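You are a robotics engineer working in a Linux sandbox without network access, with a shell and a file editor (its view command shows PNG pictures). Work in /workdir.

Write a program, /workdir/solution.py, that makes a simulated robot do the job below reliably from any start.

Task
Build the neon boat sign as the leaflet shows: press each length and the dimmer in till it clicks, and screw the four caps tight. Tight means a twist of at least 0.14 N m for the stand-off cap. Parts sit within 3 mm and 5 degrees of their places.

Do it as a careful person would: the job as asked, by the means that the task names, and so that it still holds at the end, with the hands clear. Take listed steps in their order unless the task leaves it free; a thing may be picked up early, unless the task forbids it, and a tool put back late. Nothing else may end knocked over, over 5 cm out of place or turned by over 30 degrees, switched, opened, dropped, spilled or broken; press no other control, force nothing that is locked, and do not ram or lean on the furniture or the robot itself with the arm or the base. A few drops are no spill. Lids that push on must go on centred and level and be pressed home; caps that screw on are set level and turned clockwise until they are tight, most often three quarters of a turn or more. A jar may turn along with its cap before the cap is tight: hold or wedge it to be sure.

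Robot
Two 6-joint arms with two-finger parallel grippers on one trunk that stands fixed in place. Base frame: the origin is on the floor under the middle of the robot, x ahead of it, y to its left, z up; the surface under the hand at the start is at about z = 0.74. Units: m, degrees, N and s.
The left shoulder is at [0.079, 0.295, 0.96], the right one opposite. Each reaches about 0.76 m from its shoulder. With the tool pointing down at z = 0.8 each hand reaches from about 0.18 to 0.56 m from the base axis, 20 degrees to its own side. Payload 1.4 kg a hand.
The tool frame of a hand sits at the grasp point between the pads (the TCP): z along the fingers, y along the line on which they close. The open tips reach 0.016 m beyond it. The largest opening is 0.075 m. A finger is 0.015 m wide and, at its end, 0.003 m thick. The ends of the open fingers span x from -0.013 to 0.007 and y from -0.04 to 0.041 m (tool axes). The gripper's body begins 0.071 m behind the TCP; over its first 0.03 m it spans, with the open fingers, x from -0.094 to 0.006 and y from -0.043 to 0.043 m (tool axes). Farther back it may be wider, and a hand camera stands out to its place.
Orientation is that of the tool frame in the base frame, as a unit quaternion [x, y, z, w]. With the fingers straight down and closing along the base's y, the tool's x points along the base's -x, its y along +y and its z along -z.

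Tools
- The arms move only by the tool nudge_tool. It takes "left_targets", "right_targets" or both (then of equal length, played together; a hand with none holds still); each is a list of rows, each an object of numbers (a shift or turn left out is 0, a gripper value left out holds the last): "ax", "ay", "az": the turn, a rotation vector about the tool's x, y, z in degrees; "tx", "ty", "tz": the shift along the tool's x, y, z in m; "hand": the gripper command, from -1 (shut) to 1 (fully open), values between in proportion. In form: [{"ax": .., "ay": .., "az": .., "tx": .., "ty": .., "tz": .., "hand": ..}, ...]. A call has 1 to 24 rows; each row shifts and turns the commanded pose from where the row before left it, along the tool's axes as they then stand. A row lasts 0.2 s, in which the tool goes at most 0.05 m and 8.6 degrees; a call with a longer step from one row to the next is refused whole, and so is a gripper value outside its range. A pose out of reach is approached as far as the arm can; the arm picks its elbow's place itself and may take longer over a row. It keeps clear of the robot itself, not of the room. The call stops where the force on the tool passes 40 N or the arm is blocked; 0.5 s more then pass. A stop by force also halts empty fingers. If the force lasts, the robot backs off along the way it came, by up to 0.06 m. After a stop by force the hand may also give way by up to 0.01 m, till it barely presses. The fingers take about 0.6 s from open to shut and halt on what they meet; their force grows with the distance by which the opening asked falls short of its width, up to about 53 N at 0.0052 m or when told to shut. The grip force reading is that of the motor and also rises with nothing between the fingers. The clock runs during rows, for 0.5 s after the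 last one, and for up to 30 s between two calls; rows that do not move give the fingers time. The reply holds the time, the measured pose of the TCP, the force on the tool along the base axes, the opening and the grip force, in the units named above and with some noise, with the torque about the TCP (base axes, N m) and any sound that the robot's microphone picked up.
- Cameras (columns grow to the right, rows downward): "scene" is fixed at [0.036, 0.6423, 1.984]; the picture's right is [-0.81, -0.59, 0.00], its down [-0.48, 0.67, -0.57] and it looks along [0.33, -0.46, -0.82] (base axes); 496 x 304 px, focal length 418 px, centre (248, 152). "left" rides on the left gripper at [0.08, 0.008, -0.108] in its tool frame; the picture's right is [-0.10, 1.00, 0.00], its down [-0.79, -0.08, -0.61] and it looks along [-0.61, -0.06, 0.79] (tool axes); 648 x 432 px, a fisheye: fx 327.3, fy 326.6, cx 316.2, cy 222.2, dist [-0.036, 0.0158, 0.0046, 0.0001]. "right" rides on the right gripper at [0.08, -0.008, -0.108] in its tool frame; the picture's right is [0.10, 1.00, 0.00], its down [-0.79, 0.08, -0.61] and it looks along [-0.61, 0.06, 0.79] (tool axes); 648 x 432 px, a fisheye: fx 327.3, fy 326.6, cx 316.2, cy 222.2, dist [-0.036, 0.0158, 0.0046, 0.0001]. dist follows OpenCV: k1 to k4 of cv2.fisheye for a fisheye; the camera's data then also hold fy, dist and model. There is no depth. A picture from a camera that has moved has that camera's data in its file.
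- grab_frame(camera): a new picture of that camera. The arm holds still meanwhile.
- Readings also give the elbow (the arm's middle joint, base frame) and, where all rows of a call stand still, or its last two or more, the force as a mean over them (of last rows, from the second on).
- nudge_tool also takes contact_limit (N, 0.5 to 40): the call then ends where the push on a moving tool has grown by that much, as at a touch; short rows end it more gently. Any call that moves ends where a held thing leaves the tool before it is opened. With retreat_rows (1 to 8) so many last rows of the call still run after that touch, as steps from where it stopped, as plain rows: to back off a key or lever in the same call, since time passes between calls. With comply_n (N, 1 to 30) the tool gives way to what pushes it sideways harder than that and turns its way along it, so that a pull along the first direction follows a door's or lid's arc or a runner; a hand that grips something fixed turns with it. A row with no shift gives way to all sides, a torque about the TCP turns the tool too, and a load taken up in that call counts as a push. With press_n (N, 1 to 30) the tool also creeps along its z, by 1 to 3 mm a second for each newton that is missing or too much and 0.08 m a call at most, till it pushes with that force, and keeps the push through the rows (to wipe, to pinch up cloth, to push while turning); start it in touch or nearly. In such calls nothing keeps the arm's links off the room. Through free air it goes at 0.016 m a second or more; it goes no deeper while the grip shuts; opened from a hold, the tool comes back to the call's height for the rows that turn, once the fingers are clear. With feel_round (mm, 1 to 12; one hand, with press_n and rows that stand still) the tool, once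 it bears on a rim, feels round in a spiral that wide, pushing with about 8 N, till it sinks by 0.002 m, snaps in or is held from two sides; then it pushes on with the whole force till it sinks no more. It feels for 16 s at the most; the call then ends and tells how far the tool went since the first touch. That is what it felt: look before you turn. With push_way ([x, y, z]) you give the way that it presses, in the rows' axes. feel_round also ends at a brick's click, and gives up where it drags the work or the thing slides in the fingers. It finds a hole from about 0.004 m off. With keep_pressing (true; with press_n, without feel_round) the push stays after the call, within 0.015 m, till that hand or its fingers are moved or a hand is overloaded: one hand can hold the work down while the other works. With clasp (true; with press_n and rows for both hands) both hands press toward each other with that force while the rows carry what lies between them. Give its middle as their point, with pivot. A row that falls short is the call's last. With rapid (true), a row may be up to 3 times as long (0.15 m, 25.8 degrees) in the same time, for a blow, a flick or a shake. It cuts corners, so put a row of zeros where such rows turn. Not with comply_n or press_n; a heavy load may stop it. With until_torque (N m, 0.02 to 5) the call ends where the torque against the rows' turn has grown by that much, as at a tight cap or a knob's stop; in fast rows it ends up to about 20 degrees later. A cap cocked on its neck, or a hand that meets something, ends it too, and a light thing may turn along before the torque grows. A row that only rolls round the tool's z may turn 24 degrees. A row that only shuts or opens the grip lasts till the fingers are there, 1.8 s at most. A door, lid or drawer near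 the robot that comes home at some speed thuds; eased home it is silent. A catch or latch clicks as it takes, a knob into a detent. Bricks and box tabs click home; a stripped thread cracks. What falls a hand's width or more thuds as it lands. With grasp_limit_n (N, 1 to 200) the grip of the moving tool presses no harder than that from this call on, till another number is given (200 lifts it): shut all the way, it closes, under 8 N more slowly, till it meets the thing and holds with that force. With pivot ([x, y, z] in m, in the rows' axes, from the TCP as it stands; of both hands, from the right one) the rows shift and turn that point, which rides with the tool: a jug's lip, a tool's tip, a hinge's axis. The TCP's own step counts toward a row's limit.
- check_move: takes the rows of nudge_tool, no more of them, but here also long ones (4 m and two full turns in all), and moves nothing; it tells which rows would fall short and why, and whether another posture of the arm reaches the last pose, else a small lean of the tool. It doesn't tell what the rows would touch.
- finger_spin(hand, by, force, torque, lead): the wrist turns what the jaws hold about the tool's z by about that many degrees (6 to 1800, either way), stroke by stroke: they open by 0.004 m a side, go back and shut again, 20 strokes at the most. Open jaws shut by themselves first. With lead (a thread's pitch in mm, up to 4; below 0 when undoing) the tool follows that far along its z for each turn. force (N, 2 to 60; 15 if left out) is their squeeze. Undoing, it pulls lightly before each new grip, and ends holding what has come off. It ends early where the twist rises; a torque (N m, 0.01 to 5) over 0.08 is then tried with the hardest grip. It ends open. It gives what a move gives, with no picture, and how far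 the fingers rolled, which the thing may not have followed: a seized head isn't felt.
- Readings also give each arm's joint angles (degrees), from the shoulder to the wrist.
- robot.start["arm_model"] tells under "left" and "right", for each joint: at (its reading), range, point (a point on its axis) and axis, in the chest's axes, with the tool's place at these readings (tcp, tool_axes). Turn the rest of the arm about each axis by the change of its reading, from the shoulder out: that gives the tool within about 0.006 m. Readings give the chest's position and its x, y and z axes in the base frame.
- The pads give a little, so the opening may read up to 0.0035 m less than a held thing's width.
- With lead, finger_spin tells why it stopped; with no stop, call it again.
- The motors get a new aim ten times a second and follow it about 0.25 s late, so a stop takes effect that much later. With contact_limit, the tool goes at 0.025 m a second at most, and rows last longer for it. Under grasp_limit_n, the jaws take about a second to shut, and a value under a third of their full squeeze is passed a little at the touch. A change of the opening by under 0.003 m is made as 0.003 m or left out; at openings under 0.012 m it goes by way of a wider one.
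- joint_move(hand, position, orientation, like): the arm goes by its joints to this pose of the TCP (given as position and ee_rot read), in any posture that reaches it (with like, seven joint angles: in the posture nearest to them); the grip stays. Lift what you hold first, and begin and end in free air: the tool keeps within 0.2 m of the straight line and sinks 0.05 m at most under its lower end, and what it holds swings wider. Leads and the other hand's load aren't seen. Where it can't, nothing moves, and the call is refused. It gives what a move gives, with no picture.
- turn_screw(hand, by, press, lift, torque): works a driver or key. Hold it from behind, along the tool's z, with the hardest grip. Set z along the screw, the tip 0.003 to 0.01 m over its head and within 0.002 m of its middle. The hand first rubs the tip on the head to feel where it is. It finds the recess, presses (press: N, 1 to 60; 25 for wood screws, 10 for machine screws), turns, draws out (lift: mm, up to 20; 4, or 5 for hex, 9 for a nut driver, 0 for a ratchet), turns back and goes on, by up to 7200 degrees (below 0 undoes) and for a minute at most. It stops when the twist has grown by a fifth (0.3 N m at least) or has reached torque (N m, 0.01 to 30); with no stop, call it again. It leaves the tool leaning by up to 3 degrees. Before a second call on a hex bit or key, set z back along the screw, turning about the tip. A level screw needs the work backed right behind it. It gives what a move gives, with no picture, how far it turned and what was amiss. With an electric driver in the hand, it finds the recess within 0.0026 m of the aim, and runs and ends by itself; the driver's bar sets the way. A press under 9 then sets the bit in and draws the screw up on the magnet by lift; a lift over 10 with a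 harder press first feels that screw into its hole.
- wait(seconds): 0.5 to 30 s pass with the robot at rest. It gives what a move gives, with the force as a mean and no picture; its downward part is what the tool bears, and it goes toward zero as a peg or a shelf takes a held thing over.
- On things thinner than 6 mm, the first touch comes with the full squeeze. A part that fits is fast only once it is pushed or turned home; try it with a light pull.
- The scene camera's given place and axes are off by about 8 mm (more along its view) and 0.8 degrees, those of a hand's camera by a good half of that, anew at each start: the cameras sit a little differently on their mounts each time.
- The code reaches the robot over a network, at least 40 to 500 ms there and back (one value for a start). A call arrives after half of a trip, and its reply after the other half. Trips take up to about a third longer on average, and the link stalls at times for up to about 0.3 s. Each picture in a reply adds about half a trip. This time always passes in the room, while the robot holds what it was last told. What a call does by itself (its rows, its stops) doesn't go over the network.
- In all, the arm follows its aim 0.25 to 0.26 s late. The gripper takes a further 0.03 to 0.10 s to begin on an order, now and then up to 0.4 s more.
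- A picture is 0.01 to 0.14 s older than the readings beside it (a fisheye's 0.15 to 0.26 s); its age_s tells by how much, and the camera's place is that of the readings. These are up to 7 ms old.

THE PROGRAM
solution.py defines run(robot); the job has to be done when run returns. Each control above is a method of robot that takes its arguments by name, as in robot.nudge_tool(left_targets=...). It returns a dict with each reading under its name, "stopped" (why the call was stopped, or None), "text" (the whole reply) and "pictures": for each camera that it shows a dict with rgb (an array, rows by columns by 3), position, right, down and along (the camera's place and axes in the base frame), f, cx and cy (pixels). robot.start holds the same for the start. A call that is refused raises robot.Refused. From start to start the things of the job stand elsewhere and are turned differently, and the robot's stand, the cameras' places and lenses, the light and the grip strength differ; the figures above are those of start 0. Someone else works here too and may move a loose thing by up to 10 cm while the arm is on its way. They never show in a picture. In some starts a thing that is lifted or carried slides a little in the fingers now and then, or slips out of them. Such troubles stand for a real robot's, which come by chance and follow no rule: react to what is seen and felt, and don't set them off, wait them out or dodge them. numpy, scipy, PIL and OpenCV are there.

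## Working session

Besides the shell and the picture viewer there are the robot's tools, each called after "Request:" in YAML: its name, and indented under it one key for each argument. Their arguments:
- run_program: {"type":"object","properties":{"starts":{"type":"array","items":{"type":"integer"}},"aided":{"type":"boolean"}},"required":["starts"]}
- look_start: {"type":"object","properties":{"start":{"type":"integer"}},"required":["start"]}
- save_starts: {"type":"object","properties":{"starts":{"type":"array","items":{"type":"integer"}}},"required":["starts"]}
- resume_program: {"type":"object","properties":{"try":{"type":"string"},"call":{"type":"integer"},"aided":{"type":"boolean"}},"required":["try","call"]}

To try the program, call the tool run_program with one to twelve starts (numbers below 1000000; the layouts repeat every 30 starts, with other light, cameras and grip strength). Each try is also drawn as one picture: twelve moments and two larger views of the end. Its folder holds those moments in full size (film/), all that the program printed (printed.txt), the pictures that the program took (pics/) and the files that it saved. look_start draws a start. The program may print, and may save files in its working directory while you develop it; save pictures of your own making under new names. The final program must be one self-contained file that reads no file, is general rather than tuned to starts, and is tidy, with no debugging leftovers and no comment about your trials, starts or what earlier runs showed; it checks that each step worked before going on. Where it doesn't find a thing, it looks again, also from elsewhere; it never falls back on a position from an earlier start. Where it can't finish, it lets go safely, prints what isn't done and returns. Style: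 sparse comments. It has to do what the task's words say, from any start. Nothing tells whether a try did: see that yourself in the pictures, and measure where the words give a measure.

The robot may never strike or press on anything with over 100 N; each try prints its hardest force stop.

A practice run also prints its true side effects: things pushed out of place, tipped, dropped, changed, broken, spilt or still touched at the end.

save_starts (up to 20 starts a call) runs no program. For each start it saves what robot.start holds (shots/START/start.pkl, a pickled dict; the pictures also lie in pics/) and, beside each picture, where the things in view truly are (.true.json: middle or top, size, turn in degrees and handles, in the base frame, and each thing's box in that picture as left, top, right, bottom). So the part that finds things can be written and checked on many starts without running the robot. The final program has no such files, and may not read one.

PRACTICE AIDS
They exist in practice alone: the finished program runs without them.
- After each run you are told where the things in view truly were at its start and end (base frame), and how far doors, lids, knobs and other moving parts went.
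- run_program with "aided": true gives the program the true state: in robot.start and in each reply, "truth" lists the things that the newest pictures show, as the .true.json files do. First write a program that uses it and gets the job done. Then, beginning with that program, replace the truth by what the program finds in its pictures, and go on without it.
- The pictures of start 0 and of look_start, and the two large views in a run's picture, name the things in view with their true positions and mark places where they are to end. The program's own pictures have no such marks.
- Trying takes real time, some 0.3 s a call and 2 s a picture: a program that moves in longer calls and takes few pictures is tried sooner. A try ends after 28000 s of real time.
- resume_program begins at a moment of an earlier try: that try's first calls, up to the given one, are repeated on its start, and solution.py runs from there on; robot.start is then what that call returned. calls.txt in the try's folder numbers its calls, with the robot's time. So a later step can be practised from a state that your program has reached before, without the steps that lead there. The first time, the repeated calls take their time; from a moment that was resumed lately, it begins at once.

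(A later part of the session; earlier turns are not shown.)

```bash
cd /workdir && cat src/40_arm.py src/50_bench.py
```

```text
# ---------------------------------------------------------------- the arms

# Joint offsets (degrees), then shift and turn of the arm's root and of its flange.
ERROR_MEAN = np.r_[np.zeros(8), -0.003, 0, -0.014, np.zeros(7)]
ERROR_SPREAD = np.r_[0.4, 0.6, 0.6, 2.5, 2, 0.7, np.array([9, 4, 3]) * MM, np.radians([0.2, 0.5, 0.5]),
                     np.array([8, 5, 7]) * MM, np.radians([0.7, 0.9, 4.5])]
SAG = np.array([0, 0.045, 0.022, 0.254, 0.607, 0])  # degrees per N m
BACKLASH = np.array([0.177, 0.097, 0.035, 0.057, 0.108, 0.066])
STIFFNESS = np.radians([80, 80, 80, 10, 10, 10])  # N m per degree
BIAS = np.array([0, -0.22, 0.05, -0.2, 0.04, 0])  # the middle of a joint's friction, degrees
JITTER = np.array([0.06, 0.14, 0.22, 0.13, 0.08, 0.1])  # how exactly a joint stops after a run
STICK = np.array([0.12, 0.17, 0.5, 0.15, 0.16, 0.1])  # and after a small step
LOW, HIGH = np.array([-100, -70, -68, -84, -78, -113]), np.array([100, 108, 74, 84, 78, 113])
ACROSS = 72  # how far an arm may swing in front of the trunk
SUBSETS, SHOULDER = grid(*[(0, 1)] * 6), np.eye(6)[1]
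MOST_LEAD = 9.9  # a joint that is led farther counts as blocked
PUSHES = grid(*[np.linspace(-0.35, 0.35, 15)] * 2, (-1,))
TOLERANCE = np.array([0.0005, 0.0005, 0.0012])
LOOSE = np.diag(1 / np.r_[0.001, 0.001, 0.001, np.radians([2.5, 2.5, 2])])


def sag(hand, q):
    torque = weight_torque(hand, q)
    return SAG * torque + np.array([0, 0, 0, 0.16, 0, 0]) * np.tanh(torque / 0.1)


def true_tool(hand, errors, sagged):
    root = pose(None, arm_root(hand))
    return root @ twist(errors[6:12]) @ inv(root) @ forward(hand, sagged + errors[:6]) @ twist(errors[12:])


class Arm:
    """One arm: knows its true pose from its calibration, and steers its joints through their friction."""

    def __init__(self, robot, hand):
        self.robot, self.hand = robot, hand
        self.errors, self.mount, self.gain = ERROR_MEAN.copy(), MOUNT[hand], np.ones(3)
        self.aim, self.adrift, self.sound = read_joints(hand, robot.start), True, ''
        self.low, self.high, self.trails = LOW.copy(), HIGH.copy(), np.zeros((2, 6, 3)).tolist()
        (self.low if hand == 'left' else self.high)[0] = -SIDE[hand] * ACROSS
        self.read(robot.start)

    def band(self, q):
        """How far a joint's reading trails its aim."""
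        load = abs(weight_torque(self.hand, q))
        return np.array([0.35, 0.06, 1.1, 1.12, 1.03, 0.8]) + load * (0, 0.15, 0, 0, 0, 0)

    def read(self, reply):
        reading = read_joints(self.hand, reply)
        self.q = reading - BACKLASH * np.clip(1.3 * (self.aim - reading) / self.band(reading), -1, 1)
        self.width, self.force = reply[self.hand + '_width'], np.array(reply[self.hand + '_ft_force'])
        self.reply = reply

    def tool_at(self, q):
        return true_tool(self.hand, self.errors, q + sag(self.hand, q))

    @property
    def tool(self):
        return self.tool_at(self.q)

    @property
    def clicked(self):
        return 'snap' in self.sound

    def sagged_joints(self, tools):
        root = pose(None, arm_root(self.hand))
        nominal = (root @ inv(twist(self.errors[6:12])) @ inv(root)) @ tools @ inv(twist(self.errors[12:]))
        return inverse(self.hand, nominal) - self.errors[:6]

    def joints(self, tools):
        """Joint angles for true tool poses; NaN for those out of reach."""
        sagged = self.sagged_joints(tools)
        q = sagged - sag(self.hand, sagged - sag(self.hand, sagged))
        q[~np.all((q > self.low) & (q < self.high), -1)] = np.nan
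        return q

    def near(self, tool, offset):
        """The shifted pose, leaned so that the sticky elbow need not turn on the way between the two."""
        q = self.sagged_joints(tool)
        leans = Rotation.from_rotvec(np.outer(np.linspace(-0.06, 0.06, 41), turn(2, np.nan_to_num(q[0]))[:, 1]))
        tools = pose(leans.as_matrix() @ tool[:3, :3], tool[:3, 3] + offset)
        bend = abs(self.joints(tools)[:, 2] - self.joints(tool)[2])
        return shifted(tool, offset) if np.isnan(bend).all() else tools[np.nanargmin(bend)]

    def send(self, aims, opening=None, opening_row=0, **options):
        """Plays joint aims as rows. A call that is cut short raises Trouble."""
        if self.adrift:
            self.jump(self.aim)
        rows, last = [], self.aim
        for aim in aims:
            for count in range(1, 200):
                poses = forward(self.hand, np.linspace(last, aim, count + 1))
                steps = untwist(inv(poses[:-1]) @ poses[1:])
                if norm(steps[:, :3]).max() < 0.048 and norm(steps[:, 3:]).max() < np.radians(8.4):
                    break
            rows += [dict(zip(('tx', 'ty', 'tz', 'ax', 'ay', 'az'), map(float, (*s[:3], *np.degrees(s[3:]))))) for s in steps]
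            last = aim
        if opening is not None:
            rows[opening_row]['hand'] = float(np.clip(2 * opening / WIDE_OPEN - 1, -1, 1))
        self.aim = last
        for first in range(0, len(rows), 24):
            try:
                reply = self.robot.nudge_tool(**{self.hand + '_targets': rows[first:first + 24]}, **options)
            except self.robot.Refused as refusal:
                reply = dict(self.reply, stopped=str(refusal), text='')
            self.sound += reply['text']
            if reply['stopped'] or 'out of reach' in reply['text']:
                self.aim, self.adrift = read_joints(self.hand, reply), True
                self.read(reply)
                raise Trouble(reply['stopped'] or 'a pose is out of reach')
        self.read(reply)

    def jump(self, q):
        """Moves by an absolute command, which also makes the aim known again."""
        tool, side = forward(self.hand, q), SIDE[self.hand]
        like = [-side * q[0], q[1], 0, q[2] + 90, q[3], side * q[4] + 90, -side * q[5]]
        self.adrift = False
        try:
            reply = self.robot.joint_move(hand=self.hand, position=tool[:3, 3].tolist(), like=[float(a) for a in like],
                                          orientation=Rotation.from_matrix(tool[:3, :3]).as_quat().tolist())
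        except self.robot.Refused:
            return
        self.aim = q
        self.sound += reply['text']
        self.read(reply)

    def lead(self, q, way):
        """The aim, less the angle, at which joints that turn this way come to rest."""
        back, forth = np.array([[np.median(seen[-25:]) for seen in side] for side in self.trails])
        return BIAS + way * (self.band(q) + BACKLASH) + (1 - way) / 2 * back + (1 + way) / 2 * forth

    def learn_friction(self, step):
        trail = self.aim - self.q - BIAS - np.sign(step) * (self.band(self.q) + BACKLASH)
        for j in np.flatnonzero((abs(step) > 1.2) & (abs(trail) < 0.8)):
            self.trails[int(step[j] > 0)][j].append(trail[j])

    def glide(self, path, opening=None, **options):
        """Follows joint poses, each joint led by its friction, and slows down at the end."""
        if not len(path) or np.isnan(path).any():
            raise Trouble('a pose is out of reach')
        aims, last, lead = [], self.q, self.aim - self.q
        for q in path:
            lead = np.where(abs(q - last) > 0.3, self.lead(q, np.sign(q - last)), lead)
            aims.append(q + lead)
            last, step = q, q - last
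        longest = max(abs(step).max(), 0.1)
        ending = [aims[-1] - step * rest / longest for rest in (5, 2, 0.6, 0, 0) if rest < longest]
        self.send(aims[:-1] + ending, opening, **options)
        self.learn_friction(step)
        self.adrift = abs(self.q - last).max() > 2.5
        if self.adrift: log('  ADRIFT',self.q-last) #dbg

    def miss(self, tool, q=None):
        now = self.tool_at(self.q if q is None else q)
        return np.r_[tool[:3, 3] - now[:3, 3], Rotation.from_matrix(tool[:3, :3] @ now[:3, :3].T).as_rotvec()]

    def step_to(self, tool, weights):
        """A joint move to a nearby pose, leaving still those joints whose jitter would do more harm than good."""
        def solve(parts, miss):
            return np.linalg.solve(np.swapaxes(parts, -1, -2) @ parts + np.eye(6) * 0.01, (miss @ parts)[..., None])[..., 0]

        jac, miss = weights @ np.radians(jacobian(self.hand, self.q)), weights @ self.miss(tool)
        steps = solve(jac * SUBSETS[:, None], miss)
        jitter = np.where(abs(steps) > 1.2, JITTER, STICK) * SUBSETS * norm(jac.T)
        best = (norm(steps @ jac.T - miss) ** 2 + norm(jitter) ** 2).argmin()
        step = steps[best] + solve(jac * SUBSETS[best], weights @ self.miss(tool, self.q + steps[best]))
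        return step * SUBSETS[best]

    def creep(self, step):
        """A short, slow move: takes up the slack in the joints that have to turn, then turns them together."""
        if not np.all((self.q + step > self.low - 2) & (self.q + step < self.high + 2)):
            raise Trouble('a pose is out of reach')
        way, middle = np.sign(step), self.lead(self.q, 0)
        start = self.q + np.where(way == 0, middle + 0.85 * (self.aim - self.q - middle), self.lead(self.q, way))
        start = np.where((way * (self.aim - start) > 0) & (abs(step) < 0.5), self.aim, start)
        aims = np.linspace(start, start + step, int(abs(step).max() / 1.2) + 2)
        self.send([*aims[int(abs(start - self.aim).max() < 0.6):], aims[-1]])
        self.learn_friction(step)

    def ease(self, tool, weights=LOOSE):
        self.creep(self.step_to(tool, weights))

    def settle(self, tool, weights=LOOSE, within=1.8, tries=4):
        """Creeps up on a nearby pose, till the weighted miss is small enough."""
        for _ in range(tries):
            if abs(weights @ self.miss(tool)).max() < within or not self.step_to(tool, weights).any():
                break
            self.ease(tool, weights)

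    def nod(self, q, depth):
        """The turn of the shoulder alone that lowers the tool so far: the one move that keeps to its line."""
        return SHOULDER * np.degrees(depth / -jacobian(self.hand, q)[2, 1])

    def raised(self, tool, height):
        q = self.joints(tool)
        if np.isnan(q).any():
            raise Trouble('a pose is out of reach')
        return self.tool_at(q - self.nod(q, height))

    def sink_to(self, tool, beyond):
        self.creep(self.nod(self.q, beyond - self.miss(tool)[2]))

    def aiming_weights(self, points):
        """Weighs a miss by what it does to these points, and hardly at all along the way that the shoulder lowers them."""
        levers = np.asarray(points) - self.tool[:3, 3]
        shifts = [np.c_[np.eye(3), np.cross(np.eye(3), lever).T] / TOLERANCE[:, None] for lever in levers]
        weights = np.concatenate(shifts + [np.eye(6)[3:] / np.radians(2)])
        way = unit(weights @ jacobian(self.hand, self.q)[:, 1])
        return weights - 0.7 * np.outer(way, way @ weights)

    def pushes(self, q, point, slants=PUSHES):
        """For pushes of various slants: the joints' leads for each newton downward, and the most newtons to be had."""
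        leads = slants @ jacobian(self.hand, q, point)[..., :3, :] / STIFFNESS
        return leads, MOST_LEAD / abs(leads).max(-1)

    def push(self, point, force):
        """Bears down on what the hand touches, at a slant if need be; tells whether the joints had that much to give."""
        leads, most = self.pushes(self.q, point)
        best = (np.minimum(most, force) - 8 * norm(PUSHES[:, :2]) ** 2).argmax()
        aim = self.q + leads[best] * min(most[best], force)
        self.send([*np.linspace(self.aim, aim, int(abs(aim - self.aim).max() / 2.5) + 2)[1:], aim])
        log('    push %.0f of %.0f slant'%(force,most[best]),PUSHES[best,:2],'F',self.force,'lead',self.aim-self.q,'w %.1f'%(self.width*1000),'snap' in self.sound) #dbg
        return most[best] >= force

    def grip(self, opening, **options):
        """Takes the strain off the joints, then moves the fingers."""
        try:
            self.send([self.q + self.lead(self.q, 0)] * 2, opening, -1, **options)
        except Trouble:
            self.send([self.aim], opening, **options)

    def look(self):
        reply = self.robot.grab_frame(camera=self.hand)
        shot, self.sound = reply['pictures'][self.hand], self.sound + reply['text']
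        self.gain = table_gain(shot['rgb'], self.gain)
        picture = Picture(shot, self.gain, self.mount, self.width)
        picture.q, picture.hand = self.q, self.hand
        picture.place(self.tool)
        return picture


class Calibration:
    """Finds the arms' errors and the board's place from pictures of the board."""

    def __init__(self, arms):
        self.arms, self.views, self.board = arms, [], flat_pose(0.45, 0, BOARD_Z, 90)

    def add(self, picture, fit):
        if not self.views:
            self.board = flat_pose(*fit.pose[:2, 3], BOARD_Z, yaw_of(fit.pose))
        floor = np.diag(np.r_[[0.0003] * 3, np.radians([0.07] * 3)] ** 2)
        weight = np.linalg.cholesky(np.linalg.inv(np.linalg.inv(fit.information + np.eye(6) * 10) + floor)).T
        self.views.append([picture.hand, picture.q + sag(picture.hand, picture.q), inv(fit.pose) @ picture.camera, weight])
        self.solve(3 if len(self.views) < 20 else 1)

    def move_board(self, seen):
        board = flat_pose(*seen[:2, 3], BOARD_Z, yaw_of(seen))
        for view in self.views:
            view[2] = inv(board) @ self.board @ view[2]
        self.board = board

    def solve(self, rounds):
        groups = {hand: [np.array(c) for c in zip(*(v[1:] for v in self.views if v[0] == hand))] for hand in self.arms}

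        def misses(hand, errors, board):
            q, cameras, weights = groups[hand]
            seen = cameras @ inv(self.arms[hand].mount)
            modelled = inv(flat_pose(*board[:2], BOARD_Z, board[2])) @ true_tool(hand, errors, q)
            spin = Rotation.from_matrix(modelled[:, :3, :3] @ np.swapaxes(seen[:, :3, :3], 1, 2)).as_rotvec()
            return (weights @ np.c_[modelled[:, :3, 3] - seen[:, :3, 3], spin][..., None])[..., 0]

        spread = np.r_[ERROR_SPREAD, ERROR_SPREAD, 0.1, 0.1, 20]
        for _ in range(rounds):
            x = np.concatenate([arm.errors for arm in self.arms.values()] + [self.board[:2, 3], [yaw_of(self.board)]])
            normal, gradient = np.eye(39), (x - np.r_[ERROR_MEAN, ERROR_MEAN, x[36:]]) / spread
            for number, hand in enumerate(self.arms):
                if not groups[hand]:
                    continue
                own = np.r_[18 * number:18 * number + 18, 36:39]
                values = np.array([misses(hand, v[:18], v[18:]) for v in x[own] + np.r_[[np.zeros(21)], np.diag(spread[own]) * 1e-4]])
                trust = np.repeat(1 / (1 + norm(values[0]) ** 2 / 100), 6)
                jac = (values[1:] - values[0]).reshape(21, -1) / 1e-4
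                normal[np.ix_(own, own)] += (jac * trust) @ jac.T
                gradient[own] += (jac * trust) @ values[0].ravel()
            x -= np.linalg.solve(normal, gradient) * spread
            for number, arm in enumerate(self.arms.values()):
                arm.errors = x[18 * number:18 * number + 18]
            self.board = flat_pose(*x[36:38], BOARD_Z, x[38])
# ---------------------------------------------------------------- the bench: what lies where, and where there is room


def hand_points():
    """Points along a finger's edges, and points on the rest of the hand."""
    front, back = FINGER_RINGS[:3, 1], FINGER_RINGS[:3, 2]
    rails = [*FINGER_RINGS[:3].swapaxes(0, 1), (2 * front + back) / 3, (front + 2 * back) / 3]
    edges = np.concatenate([resample(rail[i:i + 2], step) for rail in rails for i, step in ((0, 0.003), (1, 0.007))])
    body = [grid(np.linspace(-0.094, 0.008, 7), np.linspace(-0.045, 0.045, 6), (-0.071, -0.105)),
            grid(np.linspace(-0.052, 0.008, 4), (-0.04, 0.04), (-0.05,)),
            grid((-0.085, -0.005), (-0.04, 0.04), (-0.14, -0.2)),
            grid((0.03, 0.05), (-0.01, 0.01), (-0.11,))]
    return edges, np.concatenate(body)


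FINGER_POINTS, BODY_POINTS = hand_points()
CAMERA_POINTS = grid((-0.015, 0.015), (-0.015, 0.015), (-0.026, 0.002))
KNOB = turn(2, np.arange(0, 360, 30)) @ (0.009, 0, 0.022)


def fingers(opening):
    return np.concatenate([finger(FINGER_POINTS, side, opening) for side in (1, -1)])


def fixtures(place):
    """Footprints, in the part's frame, of the clips, stops or stud at a place."""
    shape = place.shape
    if shape.name == 'cap':
        return [grid((-0.003, 0.003), (-0.003, 0.003), (0,))]
    line, along = shape.line, tangents(shape.line)
    spots = [(line[0] - 0.002 * along[0], along[0], 0.001, 0.004), (line[-1] + 0.002 * along[-1], along[-1], 0.001, 0.004)]
    for clip in place.clips:
        way = along[norm(line[:, :2] - clip).argmin()]
        spots += [(np.r_[clip, 0] + side * (shape.width / 2 + 0.0018) * np.cross(UP, way), way, 0.004, 0.0012) for side in (1, -1)]
    return [at + grid((-long, long), (-wide, wide)) @ np.array([way, np.cross(UP, way)]) for at, way, long, wide in spots]


class Relief:
    """The heights of all that stands on the table, a millimetre to the cell."""

    def __init__(self, bench, without=None):
        self.fine = cv2.resize(bench.clutter(), None, fx=3, fy=3, interpolation=cv2.INTER_NEAREST)
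        layers = [(BOARD_Z, apply(bench.board, grid(*np.outer(BOARD_HALF, (-1, 1)), (0,))))]
        solids = [(t.pose, t.shape) for t in bench.things if t is not without]
        for place in bench.places:
            seat = bench.board @ place.seat
            layers += [(BOARD_Z + CLIP_HEIGHT, apply(seat, outline)) for outline in fixtures(place)]
            solids += [(seat, place.shape)] * (place.state != 'empty')
        for frame, shape in solids:
            rings = apply(frame, shape.rings)
            layers += [(rings[..., 2].max(), np.concatenate(pair)) for pair in zip(rings, rings[1:])]
            if shape.name == 'dimmer':
                layers.append((apply(frame, KNOB)[:, 2].max(), apply(frame, KNOB)))
        for top, outline in sorted(layers, key=lambda layer: layer[0]):
            cv2.fillConvexPoly(self.fine, cv2.convexHull(self.cells(outline)), float(top))
        self.fine = cv2.dilate(self.fine, np.ones((3, 3), np.uint8))
        self.coarse = cv2.dilate(self.fine, np.ones((19, 19), np.uint8))

    def cells(self, points):
        cells = np.rint((points[..., :2] - (TABLE[:2, 3] - TABLE_HALF)) / MM + 1).astype(np.int32)
        return np.clip(cells, 0, np.array(self.fine.shape[::-1], np.int32) - 1)

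    def room_below(self, layer, points):
        cells = self.cells(points)
        return (points[..., 2] - layer[cells[..., 1], cells[..., 0]]).min(-1)

    def clearance(self, arm, tools, opening):
        """How far the hand could sink from each pose; negative where it would touch something."""
        body = apply(tools, np.r_[BODY_POINTS, apply(arm.mount, CAMERA_POINTS)])
        tips = apply(tools, fingers(opening))
        return np.minimum(self.room_below(self.fine, tips), self.room_below(self.coarse, body) - 0.005)


class Bench:
    def __init__(self, calibration):
        self.calibration, self.places, self.things = calibration, make_places(), []
        self.cells = apply(TABLE, plane_points(TABLE_HALF, CELL))
        self.bare, self.open, self.pale = (np.zeros(self.cells.shape[:2], bool) for _ in range(3))

    @property
    def board(self):
        return self.calibration.board

    def off_board(self, points):
        return (abs(apply(inv(self.board), points)[..., :2]) - BOARD_HALF).max(-1)

    def is_on_table(self, points):
        cells = np.rint((points[..., :2] - TABLE[:2, 3] + TABLE_HALF) / CELL).astype(int)
        table = (self.bare | self.near_things(0.015)) & (self.off_board(self.cells) > 0)
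        return table[cells[..., 1].clip(0, len(table) - 1), cells[..., 0].clip(0, table.shape[1] - 1)].mean() > 0.95

    def near(self, things, radius):
        near = np.zeros(self.bare.shape, np.uint8)
        for thing in things:
            line = np.rint((apply(inv(TABLE) @ thing.pose, thing.shape.line)[:, :2] + TABLE_HALF) / CELL).astype(np.int32)
            cv2.polylines(near, [np.r_[line, line[-1:]]], False, 1, int((2 * radius + thing.shape.width) / CELL))
        return near > 0

    def near_things(self, radius, without=None):
        return self.near([thing for thing in self.things if thing is not without], radius)

    def remove(self, thing):
        self.bare |= self.near_things(0.008) & ~self.near_things(0.008, thing)
        self.open |= self.near_things(0.02) & ~self.near_things(0.02, thing)
        self.things.remove(thing)

    def forget(self, thing):
        self.bare &= ~self.near([thing], 0.003)
        self.things.remove(thing)

    def note(self, picture, stray=None):
        """Takes in what a picture shows of the table and of the parts on it, and of a stray part on the board."""
        at, clear = top_view(picture, 0)
        bare, floor, pale = (sample(picture.mask(colour), at) * clear > 0.9 for colour in ('table', 'floor', 'grey'))
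        self.bare, self.open, self.pale = self.bare | bare, self.open | bare | floor, self.pale | pale
        for thing in [t for t in self.things if is_gone(picture, t)]:
            self.remove(thing)
        found = find_parts(picture, list({p.shape: 0 for p in self.places}), self.off_board(self.cells) < 0.003)
        if stray and not any(t.shape.upright is stray and self.off_board(t.pose[:3, 3]) < 0.04 for t in found):
            placed = [Thing(p.shape, self.board @ p.seat) for p in self.places if p.state != 'empty' and tint(p.shape) == tint(stray)]
            found += find_parts(picture, [stray], (self.off_board(self.cells) > 0.03) | self.near(placed, 0.004), STRAY_Z)
        for new in found:
            same = [t for t in self.things if overlap(t, new)]
            if all(new.distance < t.distance + 0.03 for t in same):
                new.misfits = [place for t in same for place in t.misfits]
                self.things = [t for t in self.things if t not in same] + [new]

    def clutter(self):
        """Heights for what is neither table nor part: small things are low, large ones may be tall."""
        unknown = np.uint8(~self.open & ~self.near_things(0.02) & (self.off_board(self.cells) > 0.035))
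        unknown &= cv2.dilate(np.uint8(self.pale & ~self.open), disc(10))
        large = cv2.dilate(cv2.morphologyEx(unknown, cv2.MORPH_OPEN, disc(8)), disc(8)) & unknown & (self.cells[..., 0] > 0.55)
        return np.float32(TABLE_Z + 0.02 * cv2.morphologyEx(unknown, cv2.MORPH_OPEN, disc(1)) + 0.25 * large)

    def free_spots(self, shape, thing=None):
        """Poses on the table with room around the part, and a cost for those with little."""
        free = (self.bare | self.near_things(0.006)) & ~self.near_things(0.003, thing) & (self.off_board(self.cells) > 0)
        room = cv2.distanceTransform(cv2.morphologyEx(np.uint8(free), cv2.MORPH_CLOSE, disc(1)), cv2.DIST_L2, 3) * CELL
        cells = np.argwhere(room[::8, ::8] > 0.02)[:, ::-1] * 8
        yaws = [0] if shape.name == 'cap' else np.arange(0, 360, 30)
        at, yaw = np.repeat(cells * CELL - TABLE_HALF, len(yaws), 0), np.tile(yaws, len(cells))
        local = flat_pose(*at.T, 0, yaw)
        line = np.rint((apply(local, shape.line)[..., :2] + TABLE_HALF) / CELL).astype(int)
        least = room[line[..., 1].clip(0, room.shape[0] - 1), line[..., 0].clip(0, room.shape[1] - 1)].min(1) - shape.width / 2
        keep = (least > (0.021 if shape is not shape.upright else 0.016)) & (local[:, 0, 3] + TABLE[0, 3] < 0.68)
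        return TABLE @ local[keep], (0.05 - least[keep]).clip(0) ** 2 * 1200


def is_gone(picture, thing):
    at = picture.pixels(thing.pose, thing.shape.line[None] + 0.008 * UP)
    near = norm(thing.pose[:3, 3] - picture.camera[:3, 3]) < max(thing.distance + 0.05, 0.3)
    return near and (sample(cv2.erode(picture.mask('table'), disc(4)) * picture.clear, at) > 0.9).mean() > 0.4


def overlap(a, b):
    return norm(apply(a.pose, a.shape.line)[:, None] - apply(b.pose, b.shape.line)).min() < 0.011
```

```bash
cd /workdir && cat src/60_plan.py src/70_hands.py
```

```text
# ---------------------------------------------------------------- planning grasps

PITCHES = (-30, -15, 0, 12, 24, 33, 41, 47, 52)
PAD = np.array([(x, 0, z) for x, z in grid(np.arange(-20, 6.5, 0.5), np.arange(0, 16.1, 0.5)) if x > -4.5 - 0.9 * (16 - z)]) * MM
GAP = 0.0045  # between an open finger and the part
HOVER = 0.04
DRAG = np.array([0, 0.026, -0.007])  # rolls a length from its side onto its foot


class Grasps:
    """Tool poses in a part's frame, before and after the fingers have squared it up, with openings and costs."""

    def __init__(self, shape, askew=False):
        rolls, skews = ((0, -10, 10, -20, 20), (0, -16, 16, -30, 30)) if askew else ((0,), (0,))
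        if len(shape.line) == 1:
            sites, headings, skews = np.zeros((15, 3)), np.arange(0, 180, 12), (0,)
        else:
            line = resample(shape.line, 0.002)
            picks = np.unique(np.linspace(2, len(line) - 3, min(len(line) - 4, 25)).round().astype(int))
            sites, headings = line[picks], np.degrees(np.arctan2(*tangents(line)[picks, 1::-1].T))
        tips = (0.0025, 0.0058) if shape.radius < 0.04 else (0.0025,)
        site, about, pitch, roll, skew, tip = grid(range(len(sites)), (0, 180), PITCHES, rolls, skews, tips).T
        self.sites, headings, slant = sites[site.astype(int)], headings[site.astype(int)], np.sin(np.radians(abs(roll)))
        self.opening = (shape.width + 0.011 * np.sin(np.radians(abs(skew)))) / np.cos(np.radians(skew)) + 2 * GAP
        tip = np.maximum(tip, 0.0012 + ((self.opening - shape.width) / 2 + 0.0027) * slant)
        middles = {}
        for angle in PITCHES:
            pad = PAD @ (turn(1, -angle) @ DOWN).T
            middles[angle] = pad[pad[:, 2] < pad[:, 2].min() + 0.0065, 0].mean(), pad[:, 2].min()
        ahead, lowest = np.array([middles[angle] for angle in pitch]).T
        rise = (tip + shape.width / 2 * slant - 0.007) / np.cos(np.radians(roll)) - lowest
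        centre = pose(turn(2, headings), self.sites + 0.007 * UP)
        hand = pose(turn(2, about)) @ pose(turn(1, -pitch) @ DOWN, np.c_[-ahead, 0 * rise, rise])
        self.tools, self.squared = centre @ pose(turn(2, skew) @ turn(0, roll)) @ hand, centre @ hand
        off_centre = norm(self.sites - shape.line.mean(0))
        self.cost = (((pitch - 5) / 38) ** 2 + 2 * (pitch > 50) + (tip > 0.0055) + (skew / 14) ** 2 + (roll / 9) ** 2
                     + (off_centre / 0.06) ** 2 + grip_flaws(shape, self.sites))
        too_high = tip + shape.width * slant > max(shape.height - 0.0045, 0.0075)  # for the upper finger
        self.cost[too_high] += np.inf if shape.name == 'cap' else 3


def grip_flaws(shape, sites):
    """Costs for gripping in a tight bend or at the very end."""
    if len(shape.line) == 1:
        return 0
    line = resample(shape.line, 0.002)
    near = norm(sites[:, None] - line) < 0.008
    along = tangents(line)
    bend = np.array([angle_between(along[n][0], along[n][-1]) for n in near])
    return (bend / 40) ** 2 + 0.25 * (8 - near.sum(1)).clip(0) ** 1.5


grasps_for = functools.cache(Grasps)


@functools.cache
def touches_for(shape):
    """Poses in which the shut fingertips lie on a length's upper side, and leave it room to roll."""
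    heading, pitch, along = grid(np.arange(0, 360, 15), PITCHES, (-0.3, 0, 0.3)).T
    rot = turn(2, heading) @ turn(1, -pitch) @ DOWN
    points = apply(pose(rot), fingers(0))
    flat, early, late = (points @ turn(0, -angle)[:, 2] for angle in (0, 20, 60))
    rows, corner = np.arange(len(rot)), early.argmin(1)
    clear = (flat.min(1) > flat[rows, corner] - 0.001) & (late.min(1) > late[rows, corner] - 0.001)
    spots = np.c_[along * shape.line[-1, 0], 0.001 + 0.0025 * rot[:, 1, 0].clip(0), np.full(len(rot), 0.012)]
    tools = pose(rot, spots - points[rows, corner])
    return tools[clear], (((pitch - 5) / 38) ** 2 + 2 * abs(along))[clear]


@functools.cache
def pokes(opening):
    """Poses in which the fingertips stand about the origin; open ones stand on the x axis."""
    heading, pitch = grid((90, 270) if opening else np.arange(0, 360, 15), PITCHES).T
    rot = turn(2, heading) @ turn(1, -pitch) @ DOWN
    lowest = [p[p[:, 2] < p[:, 2].min() + 0.0005].mean(0) for p in apply(pose(rot), fingers(opening))]
    return pose(rot, -np.array(lowest)), (pitch / 30) ** 2


def ways_to_press(place):
    """Openings, and frames on a part's top, for pressing it from above: with a finger at each clip, or with both at one point."""
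    shape = place.shape
    a, b = place.clips if len(place.clips) == 2 else 0.72 * shape.line[[0, -1], :2]
    middle = shape.line[norm(shape.line[:, :2] - (a + b) / 2).argmin(), :2]
    ways = [(min(norm(b - a) - 0.003, WIDE_OPEN), (a + b) / 2), *[(0, middle)] * int(norm(middle - (a + b) / 2) < 0.005), (0, a), (0, b)]
    return [(opening, flat_pose(*at, shape.height, np.degrees(np.arctan2(*(b - a)[::-1])))) for opening, at in ways]


def weakness(arm, tools, wanted):
    """A cost for poses in which the arm cannot press hard."""
    cost, slants = np.zeros(wanted.shape), grid(*[(-0.25, 0, 0.25)] * 2, (-1,))
    most = arm.pushes(arm.sagged_joints(tools[wanted]), tools[wanted][:, :3, 3], slants)[1].max(-1)
    cost[wanted] = ((30 - most).clip(0) / 7) ** 2
    return cost


def strain(arm, tools, lift=HOVER):
    """A cost for joints near their limits and a hand near the body, at the poses or above them; infinite out of reach."""
    cost = 0
    for q in (arm.sagged_joints(tools), arm.sagged_joints(shifted(tools, lift * UP))):
        margin = np.nan_to_num(np.minimum(q - arm.low, arm.high - q), nan=-1)
        near = np.sum((1 - margin / (12, 12, 22, 12, 12, 12)).clip(0) ** 2, -1)
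        room = np.where(margin.min(-1) > 3, 1.0, 0.0)
        close = (room > 0) & (tools[..., 0, 3] < 0.36)
        room[close] = off_body(arm.hand, q[close])
        cost = np.maximum(cost, np.where(room > 0, 4 * near + (q[..., 5] / 130) ** 2 + 200 * (0.022 - room).clip(0), np.inf))
    return cost


def clearances(relief, arm, tools, openings, wanted):
    """The hand's clearance at the wanted poses, each with its opening."""
    room = np.full(wanted.shape, -1.0)
    openings = np.broadcast_to(openings, wanted.shape)
    for opening in np.unique(openings[wanted]):
        chosen = wanted & (openings == opening)
        room[chosen] = relief.clearance(arm, tools[chosen], opening)
    return room


def rate(relief, arm, tools, openings):
    cost = strain(arm, tools)
    return np.where(clearances(relief, arm, tools, openings, np.isfinite(cost)) > 0.0005, cost, np.inf)


def rate_seats(bench, relief, arm, place, holds):
    """For tool poses in the part's frame: the cost of seating it, the part's pose there, and how far short of home it stays."""
    shape = place.shape
    yaw, lean = grid(shape.turns, (0, -5, 5, -10, 10, -16, 16, -23, 23) if shape.on_side else (0,)).T
    slope = np.sin(np.radians(lean))
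    seats = bench.board @ place.seat @ pose(turn(2, yaw)) @ pose(turn(0, lean), np.c_[0 * slope, 3 * slope, 6 * abs(slope)] * MM)
    tools = seats @ holds[:, None]
    cost = strain(arm, tools) + 0.8 * (lean != 0) + (lean / 9) ** 2
    room = np.minimum(*(clearances(relief, arm, tools, shape.width + gap, np.isfinite(cost)) for gap in (0, 0.006)))
    short = (0.0008 - room).clip(0)
    cost = np.where(short < 0.0075, cost + (short > 0) + (short / 0.004) ** 2 + weakness(arm, tools, short < 0.0075), np.inf)
    best = cost.argmin(1)
    rows = np.arange(len(holds))
    return cost[rows, best], seats[best], short[rows, best]


def lever(place, sites):
    """How far a grip lies from the line between the clips."""
    return norm(sites[:, None, :2] - np.linspace(place.clips[0], place.clips[-1], 7)[2:-2]).min(1)


def diverse(cost, grasps, count):
    """Indices of cheap grasps that differ from one another."""
    chosen, cost = [], cost.copy()
    while len(chosen) < count and np.isfinite(cost.min()):
        chosen.append(cost.argmin())
        alike = np.einsum('ij,nij->n', grasps.tools[chosen[-1], :3, :3], grasps.tools[:, :3, :3]) > 2.9
        cost[alike] += 1.5
        cost[chosen[-1]] = np.inf
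    return chosen


def set_down(shape, hold):
    """The tool's pose, from a spot on the table, at which the held part or a finger meets the table."""
    points = np.r_[shape.points, apply(hold, fingers(shape.width + 0.003))]
    return shifted(hold, -points[:, 2].min() * UP)


class Move:
    """What an arm is to do with a loose part: 'seat' it, 'roll' it onto its foot, or 'carry' it to a spot on the table."""

    def __init__(self, kind, cost, arm, thing, hold, squared=None, opening=0, spot=None):
        self.kind, self.cost, self.arm, self.thing = kind, cost, arm, thing
        self.hold, self.squared, self.opening, self.spot = hold, squared, opening, spot


def cheapest(moves):
    return min((move for move in moves if move and np.isfinite(move.cost)), key=lambda move: move.cost, default=None)


class Planner:
    """Plans the next move that brings a loose part to its place."""

    def __init__(self, bench, arms, thing, place, failed=()):
        self.bench, self.arms, self.thing, self.place, self.failed = bench, arms, thing, place, failed
        self.relief, self.emptied = Relief(bench), Relief(bench, thing)
        self.final = grasps_for(place.shape)
        self.seat_costs = {arm: self.final.cost + self.seating(arm) for arm in arms}

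    def seating(self, arm):
        cost = rate_seats(self.bench, self.relief, arm, self.place, self.final.tools)[0]
        return cost + (lever(self.place, self.final.sites) / 0.025) ** 2

    def repeats(self, arm, holds):
        """A cost for holds like those that have failed."""
        gaps = [untwist(inv(move.hold) @ holds) / np.repeat((0.02, 0.4), 3) for move in self.failed if move.arm is arm]
        return sum(1.5 * np.exp(-norm(gap) ** 2) for gap in gaps)

    def best(self):
        if self.thing.shape is not self.place.shape:
            return self.roll(self.thing.pose) or self.carry(False)
        direct = None if is_raised(self.thing.pose) else cheapest(map(self.direct, self.arms))
        if direct and direct.cost < min(cost.min() for cost in self.seat_costs.values()) + 3.5:
            return direct
        return cheapest([direct, self.carry(True)]) or self.carry(False)

    def direct(self, arm):
        cost = rate(self.relief, arm, self.thing.pose @ self.final.tools, self.final.opening)
        cost += self.seat_costs[arm] + self.repeats(arm, self.final.tools)
        best = cost.argmin()
        return Move('seat', cost[best], arm, self.thing, self.final.tools[best], self.final.squared[best], self.final.opening[best])

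    def roll(self, lies):
        shape = self.thing.shape
        swept = apply(lies, shape.line[:, None] + np.outer(np.arange(0, 0.026, 0.004), (0, 1, 0)))
        if self.emptied.room_below(self.emptied.fine, swept.reshape(-1, 3)) < -0.002 or not self.bench.is_on_table(swept):
            return None
        holds, cost = touches_for(shape)
        tools = lies @ np.array([shifted(holds, t * DRAG) for t in (0, 0.5, 1, 1.2)])
        costs = {arm: cost + rate(self.emptied, arm, tools, 0).max(0) + self.repeats(arm, holds) for arm in self.arms}
        return cheapest(Move('roll', c.min(), arm, self.thing, holds[c.argmin()]) for arm, c in costs.items())

    def carry(self, last):
        """A move on the table: the last one before seating, or else one toward a handier spot."""
        shape, (spots, crowded) = self.thing.shape, self.bench.free_spots(self.thing.shape, self.thing)
        finals = [(arm, i) for arm in self.arms for i in diverse(self.seat_costs[arm], self.final, 4)]
        if not finals or not len(spots):
            return None
        if last:
            after = np.array([self.seat_costs[arm][i] + strain(arm, spots @ self.final.tools[i]) for arm, i in finals])
        else:
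            root = arm_root(min(finals, key=lambda f: self.seat_costs[f[0]][f[1]])[0].hand)
            after = (abs(norm(spots[:, :2, 3] - root[:2]) - 0.36)[None] / 0.05) ** 1.5
        worth = after.min(0) + crowded + 2 * norm(spots[:, :2, 3] - self.thing.pose[:2, 3])
        order = np.argsort(worth)[:np.isfinite(worth).sum()]
        spots, worth, follow = spots[order], worth[order], after.argmin(0)[order]
        grasps, options = grasps_for(shape, True), []
        for arm in self.arms:
            picks = rate(self.relief, arm, self.thing.pose @ grasps.tools, grasps.opening)
            picks += grasps.cost + self.repeats(arm, grasps.tools)
            for index in diverse(picks, grasps, 4):
                hold = set_down(shape, grasps.squared[index])
                cost = picks[index] + worth + strain(arm, spots @ hold)
                options += [(cost[s], arm, index, hold, s) for s in np.argsort(cost)[:150] if np.isfinite(cost[s])]
        for cost, arm, index, hold, s in sorted(options, key=lambda o: o[0]):
            checks = [(arm, hold)] + [(a, self.final.tools[i]) for a, i in finals[follow[s]:follow[s] + last]]
            if (all(self.emptied.clearance(a, shifted(spots[s] @ h, MM * UP), shape.width + 0.01) > 0 for a, h in checks)
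                    and (shape is shape.upright or self.roll(spots[s]))):
                return Move('carry', cost + 2.5, arm, self.thing, grasps.tools[index], grasps.squared[index],
                            grasps.opening[index], spots[s])
        return None
# ---------------------------------------------------------------- getting about and looking

HOME = np.array([0.0, 5, 5, 75, 0, 0])
GAZE = unit(np.array([0, -0.2, 1]))  # toward the free part of a hand's picture
VIEW_ANGLES = grid(np.arange(-90, 91, 15), np.arange(-30, 46, 7.5), np.arange(-24, 25, 12))


class Cell:
    """Both arms at the bench."""

    def __init__(self, robot):
        self.robot, self.arms = robot, {hand: Arm(robot, hand) for hand in SIDE}
        self.calibration = Calibration(self.arms)
        self.bench = Bench(self.calibration)
        self.busy, self.held, self.grasp, self.first_grasp = self.arms['left'], None, None, None
        self.board_in_doubt, self.misses, self.random = False, [], np.random.default_rng(0)

    def load(self, tools):
        return apply(tools @ inv(self.grasp), self.held.shape.points[::7])

    def route(self, arm, goal):
        """A joint path that keeps the hand and its load off the things on the table."""
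        def room(q):
            tools = arm.tool_at(q)
            below = np.where(off_body(arm.hand, q) > 0, relief.clearance(arm, tools, arm.width), -1.0)
            return np.minimum(below, relief.room_below(relief.fine, self.load(tools))) if self.held else below

        relief = Relief(self.bench)
        ends = np.array([arm.q, goal])
        first, last = np.minimum(room(ends) - 0.004, 0.03)
        for drawn in sorted(grid(*[(0, 0.2, 0.5, 1)] * 2), key=sum):
            path = np.r_[ends[:1], ends + drawn[:, None] * (HOME - ends) * (0, 1, 1, 1, 1, 0), ends[1:]]
            legs = [room(np.linspace(a, b, int(abs(b - a).max() / 2) + 2)).min() for a, b in zip(path, path[1:])]
            if legs[0] > first and legs[1] > min(max(first, last) + 0.03 * drawn.any(), 0.03) and legs[2] > last:
                break
        return [b for a, b in zip(path, path[1:]) if abs(b - a).max() > 0.01] or [goal]

    def park(self, arm):
        parked = HOME + (60 * SIDE[arm.hand], 0, 0, 0, 0, 0)
        if abs(arm.q - parked).max() > 5:
            arm.glide(self.route(arm, parked))

    def travel(self, arm, tools, opening=None):
        """Goes to the first of the poses and on through the others, with the other arm out of the way."""
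        goals = arm.joints(np.array(tools))
        if np.isnan(goals).any():
            raise Trouble('a pose is out of reach')
        self.busy = arm
        for other in self.arms.values():
            if other is not arm:
                self.park(other)
        arm.glide([*self.route(arm, goals[0]), *goals[1:]], opening)

    def view(self, arm, point, distance, wish=(0, -10, 0), room=0.04, rate_eyes=None):
        """Takes a picture of a point, with the tool's heading, pitch and roll near those wished for."""
        point = np.array(point, float)
        away = point - arm_root(arm.hand)
        heading, pitch, roll = VIEW_ANGLES.T
        rot = turn(2, np.degrees(np.arctan2(away[1], away[0])) + heading) @ turn(1, -pitch) @ turn(0, roll) @ DOWN @ arm.mount[:3, :3]
        eyes = point - distance * rot @ GAZE
        tools = pose(rot, eyes) @ inv(arm.mount)
        cost = strain(arm, tools, 0) + norm((VIEW_ANGLES - wish) / (45, 20, 20)) ** 2 + (rate_eyes(eyes) if rate_eyes else 0)
        cost[clearances(Relief(self.bench), arm, tools, WIDE_OPEN, np.isfinite(cost)) < room] = np.inf
        if not np.isfinite(cost.min()):
            return None
        self.travel(arm, [tools[cost.argmin()]], None if self.held else WIDE_OPEN)
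        return arm.look()

    def nearest_arm(self, point):
        return self.arms['left' if point[1] > 0 else 'right']

    def survey(self):
        """Looks over the table, and calibrates each camera on its fingers and each arm on the board."""
        pictures = []
        for arm in self.arms.values():
            side = SIDE[arm.hand]
            spots = ((0.36, 0.55), (0.6, 0.55), (0.6, 0.27), (0.33, 0.25), (0.3, 0), (0.47, 0))
            own = [p for p in (self.view(arm, (x, side * y, TABLE_Z), 0.37) for x, y in spots) if p]
            self.find_mount(arm, own)
            self.calibrate(arm, own)
            pictures += own
        for picture in pictures:
            picture.place(self.arms[picture.hand].tool_at(picture.q))
            self.bench.note(picture)

    def find_mount(self, arm, pictures):
        """Finds the camera on the hand; if the fingers do not stand out, it looks at them over more of the table."""
        for x, y in grid((0.55, 0.45, 0.65), (0.45, 0.3, 0.6)):
            mount = fit_mount(arm.hand, pictures) if pictures else None
            if mount is not None:
                arm.mount = mount
                for picture in pictures:
                    picture.set_mount(mount)
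                return
            pictures += filter(None, [self.view(arm, (x, SIDE[arm.hand] * y, TABLE_Z), 0.2)])
        raise Trouble('the %s camera does not show the fingers' % arm.hand)

    def add_board_view(self, picture):
        """Finds the board near where it is expected, or else anywhere."""
        picture.place(self.arms[picture.hand].tool_at(picture.q))
        fit = self.calibration.views and find_board_near(picture, self.bench.places, [self.bench.board])
        fit = fit or search_board(picture, self.bench.places)
        if fit:
            self.calibration.add(picture, fit)
        return bool(fit)

    def board_views(self, arm):
        for heading, x, y in grid((0, 40), (0.45, 0.38, 0.52), (-0.05, -0.18, 0.08)):
            picture = self.view(arm, (x, y, TABLE_Z), 0.34, (SIDE[arm.hand] * heading, -10, 0))
            if picture:
                yield picture
        raise Trouble('the board is nowhere to be seen')

    def find_board_again(self, arm):
        for picture in self.board_views(arm):
            fit = search_board(picture, self.bench.places)
            closer = fit and self.view(arm, fit.pose[:3, 3], 0.25)
            fit = closer and find_board_near(closer, self.bench.places, [fit.pose])
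            if fit:
                self.calibration.move_board(fit.pose)
                self.board_in_doubt = False
                self.bench.note(picture)
                return

    def calibrate(self, arm, pictures):
        side = SIDE[arm.hand]
        if not sum(self.add_board_view(p) for p in pictures[:-4:-1]):
            any(map(self.add_board_view, self.board_views(arm)))
        wishes = (((0, 0), (-50, 0, 0)), ((0.05, 0.05), (0, 25, 20)), ((0.03, -0.07), (0, 20, -20)),
                  ((-0.06, -0.04), (50, -10, 0)), ((-0.05, 0.07), (0, -15, 0)), ((0.02, 0.08), (70, 5, 0)))
        for (x, y), wish in wishes:
            picture = self.view(arm, self.bench.board[:3, 3] + (x, side * y, 0), 0.22, wish)
            if picture:
                self.add_board_view(picture)
```

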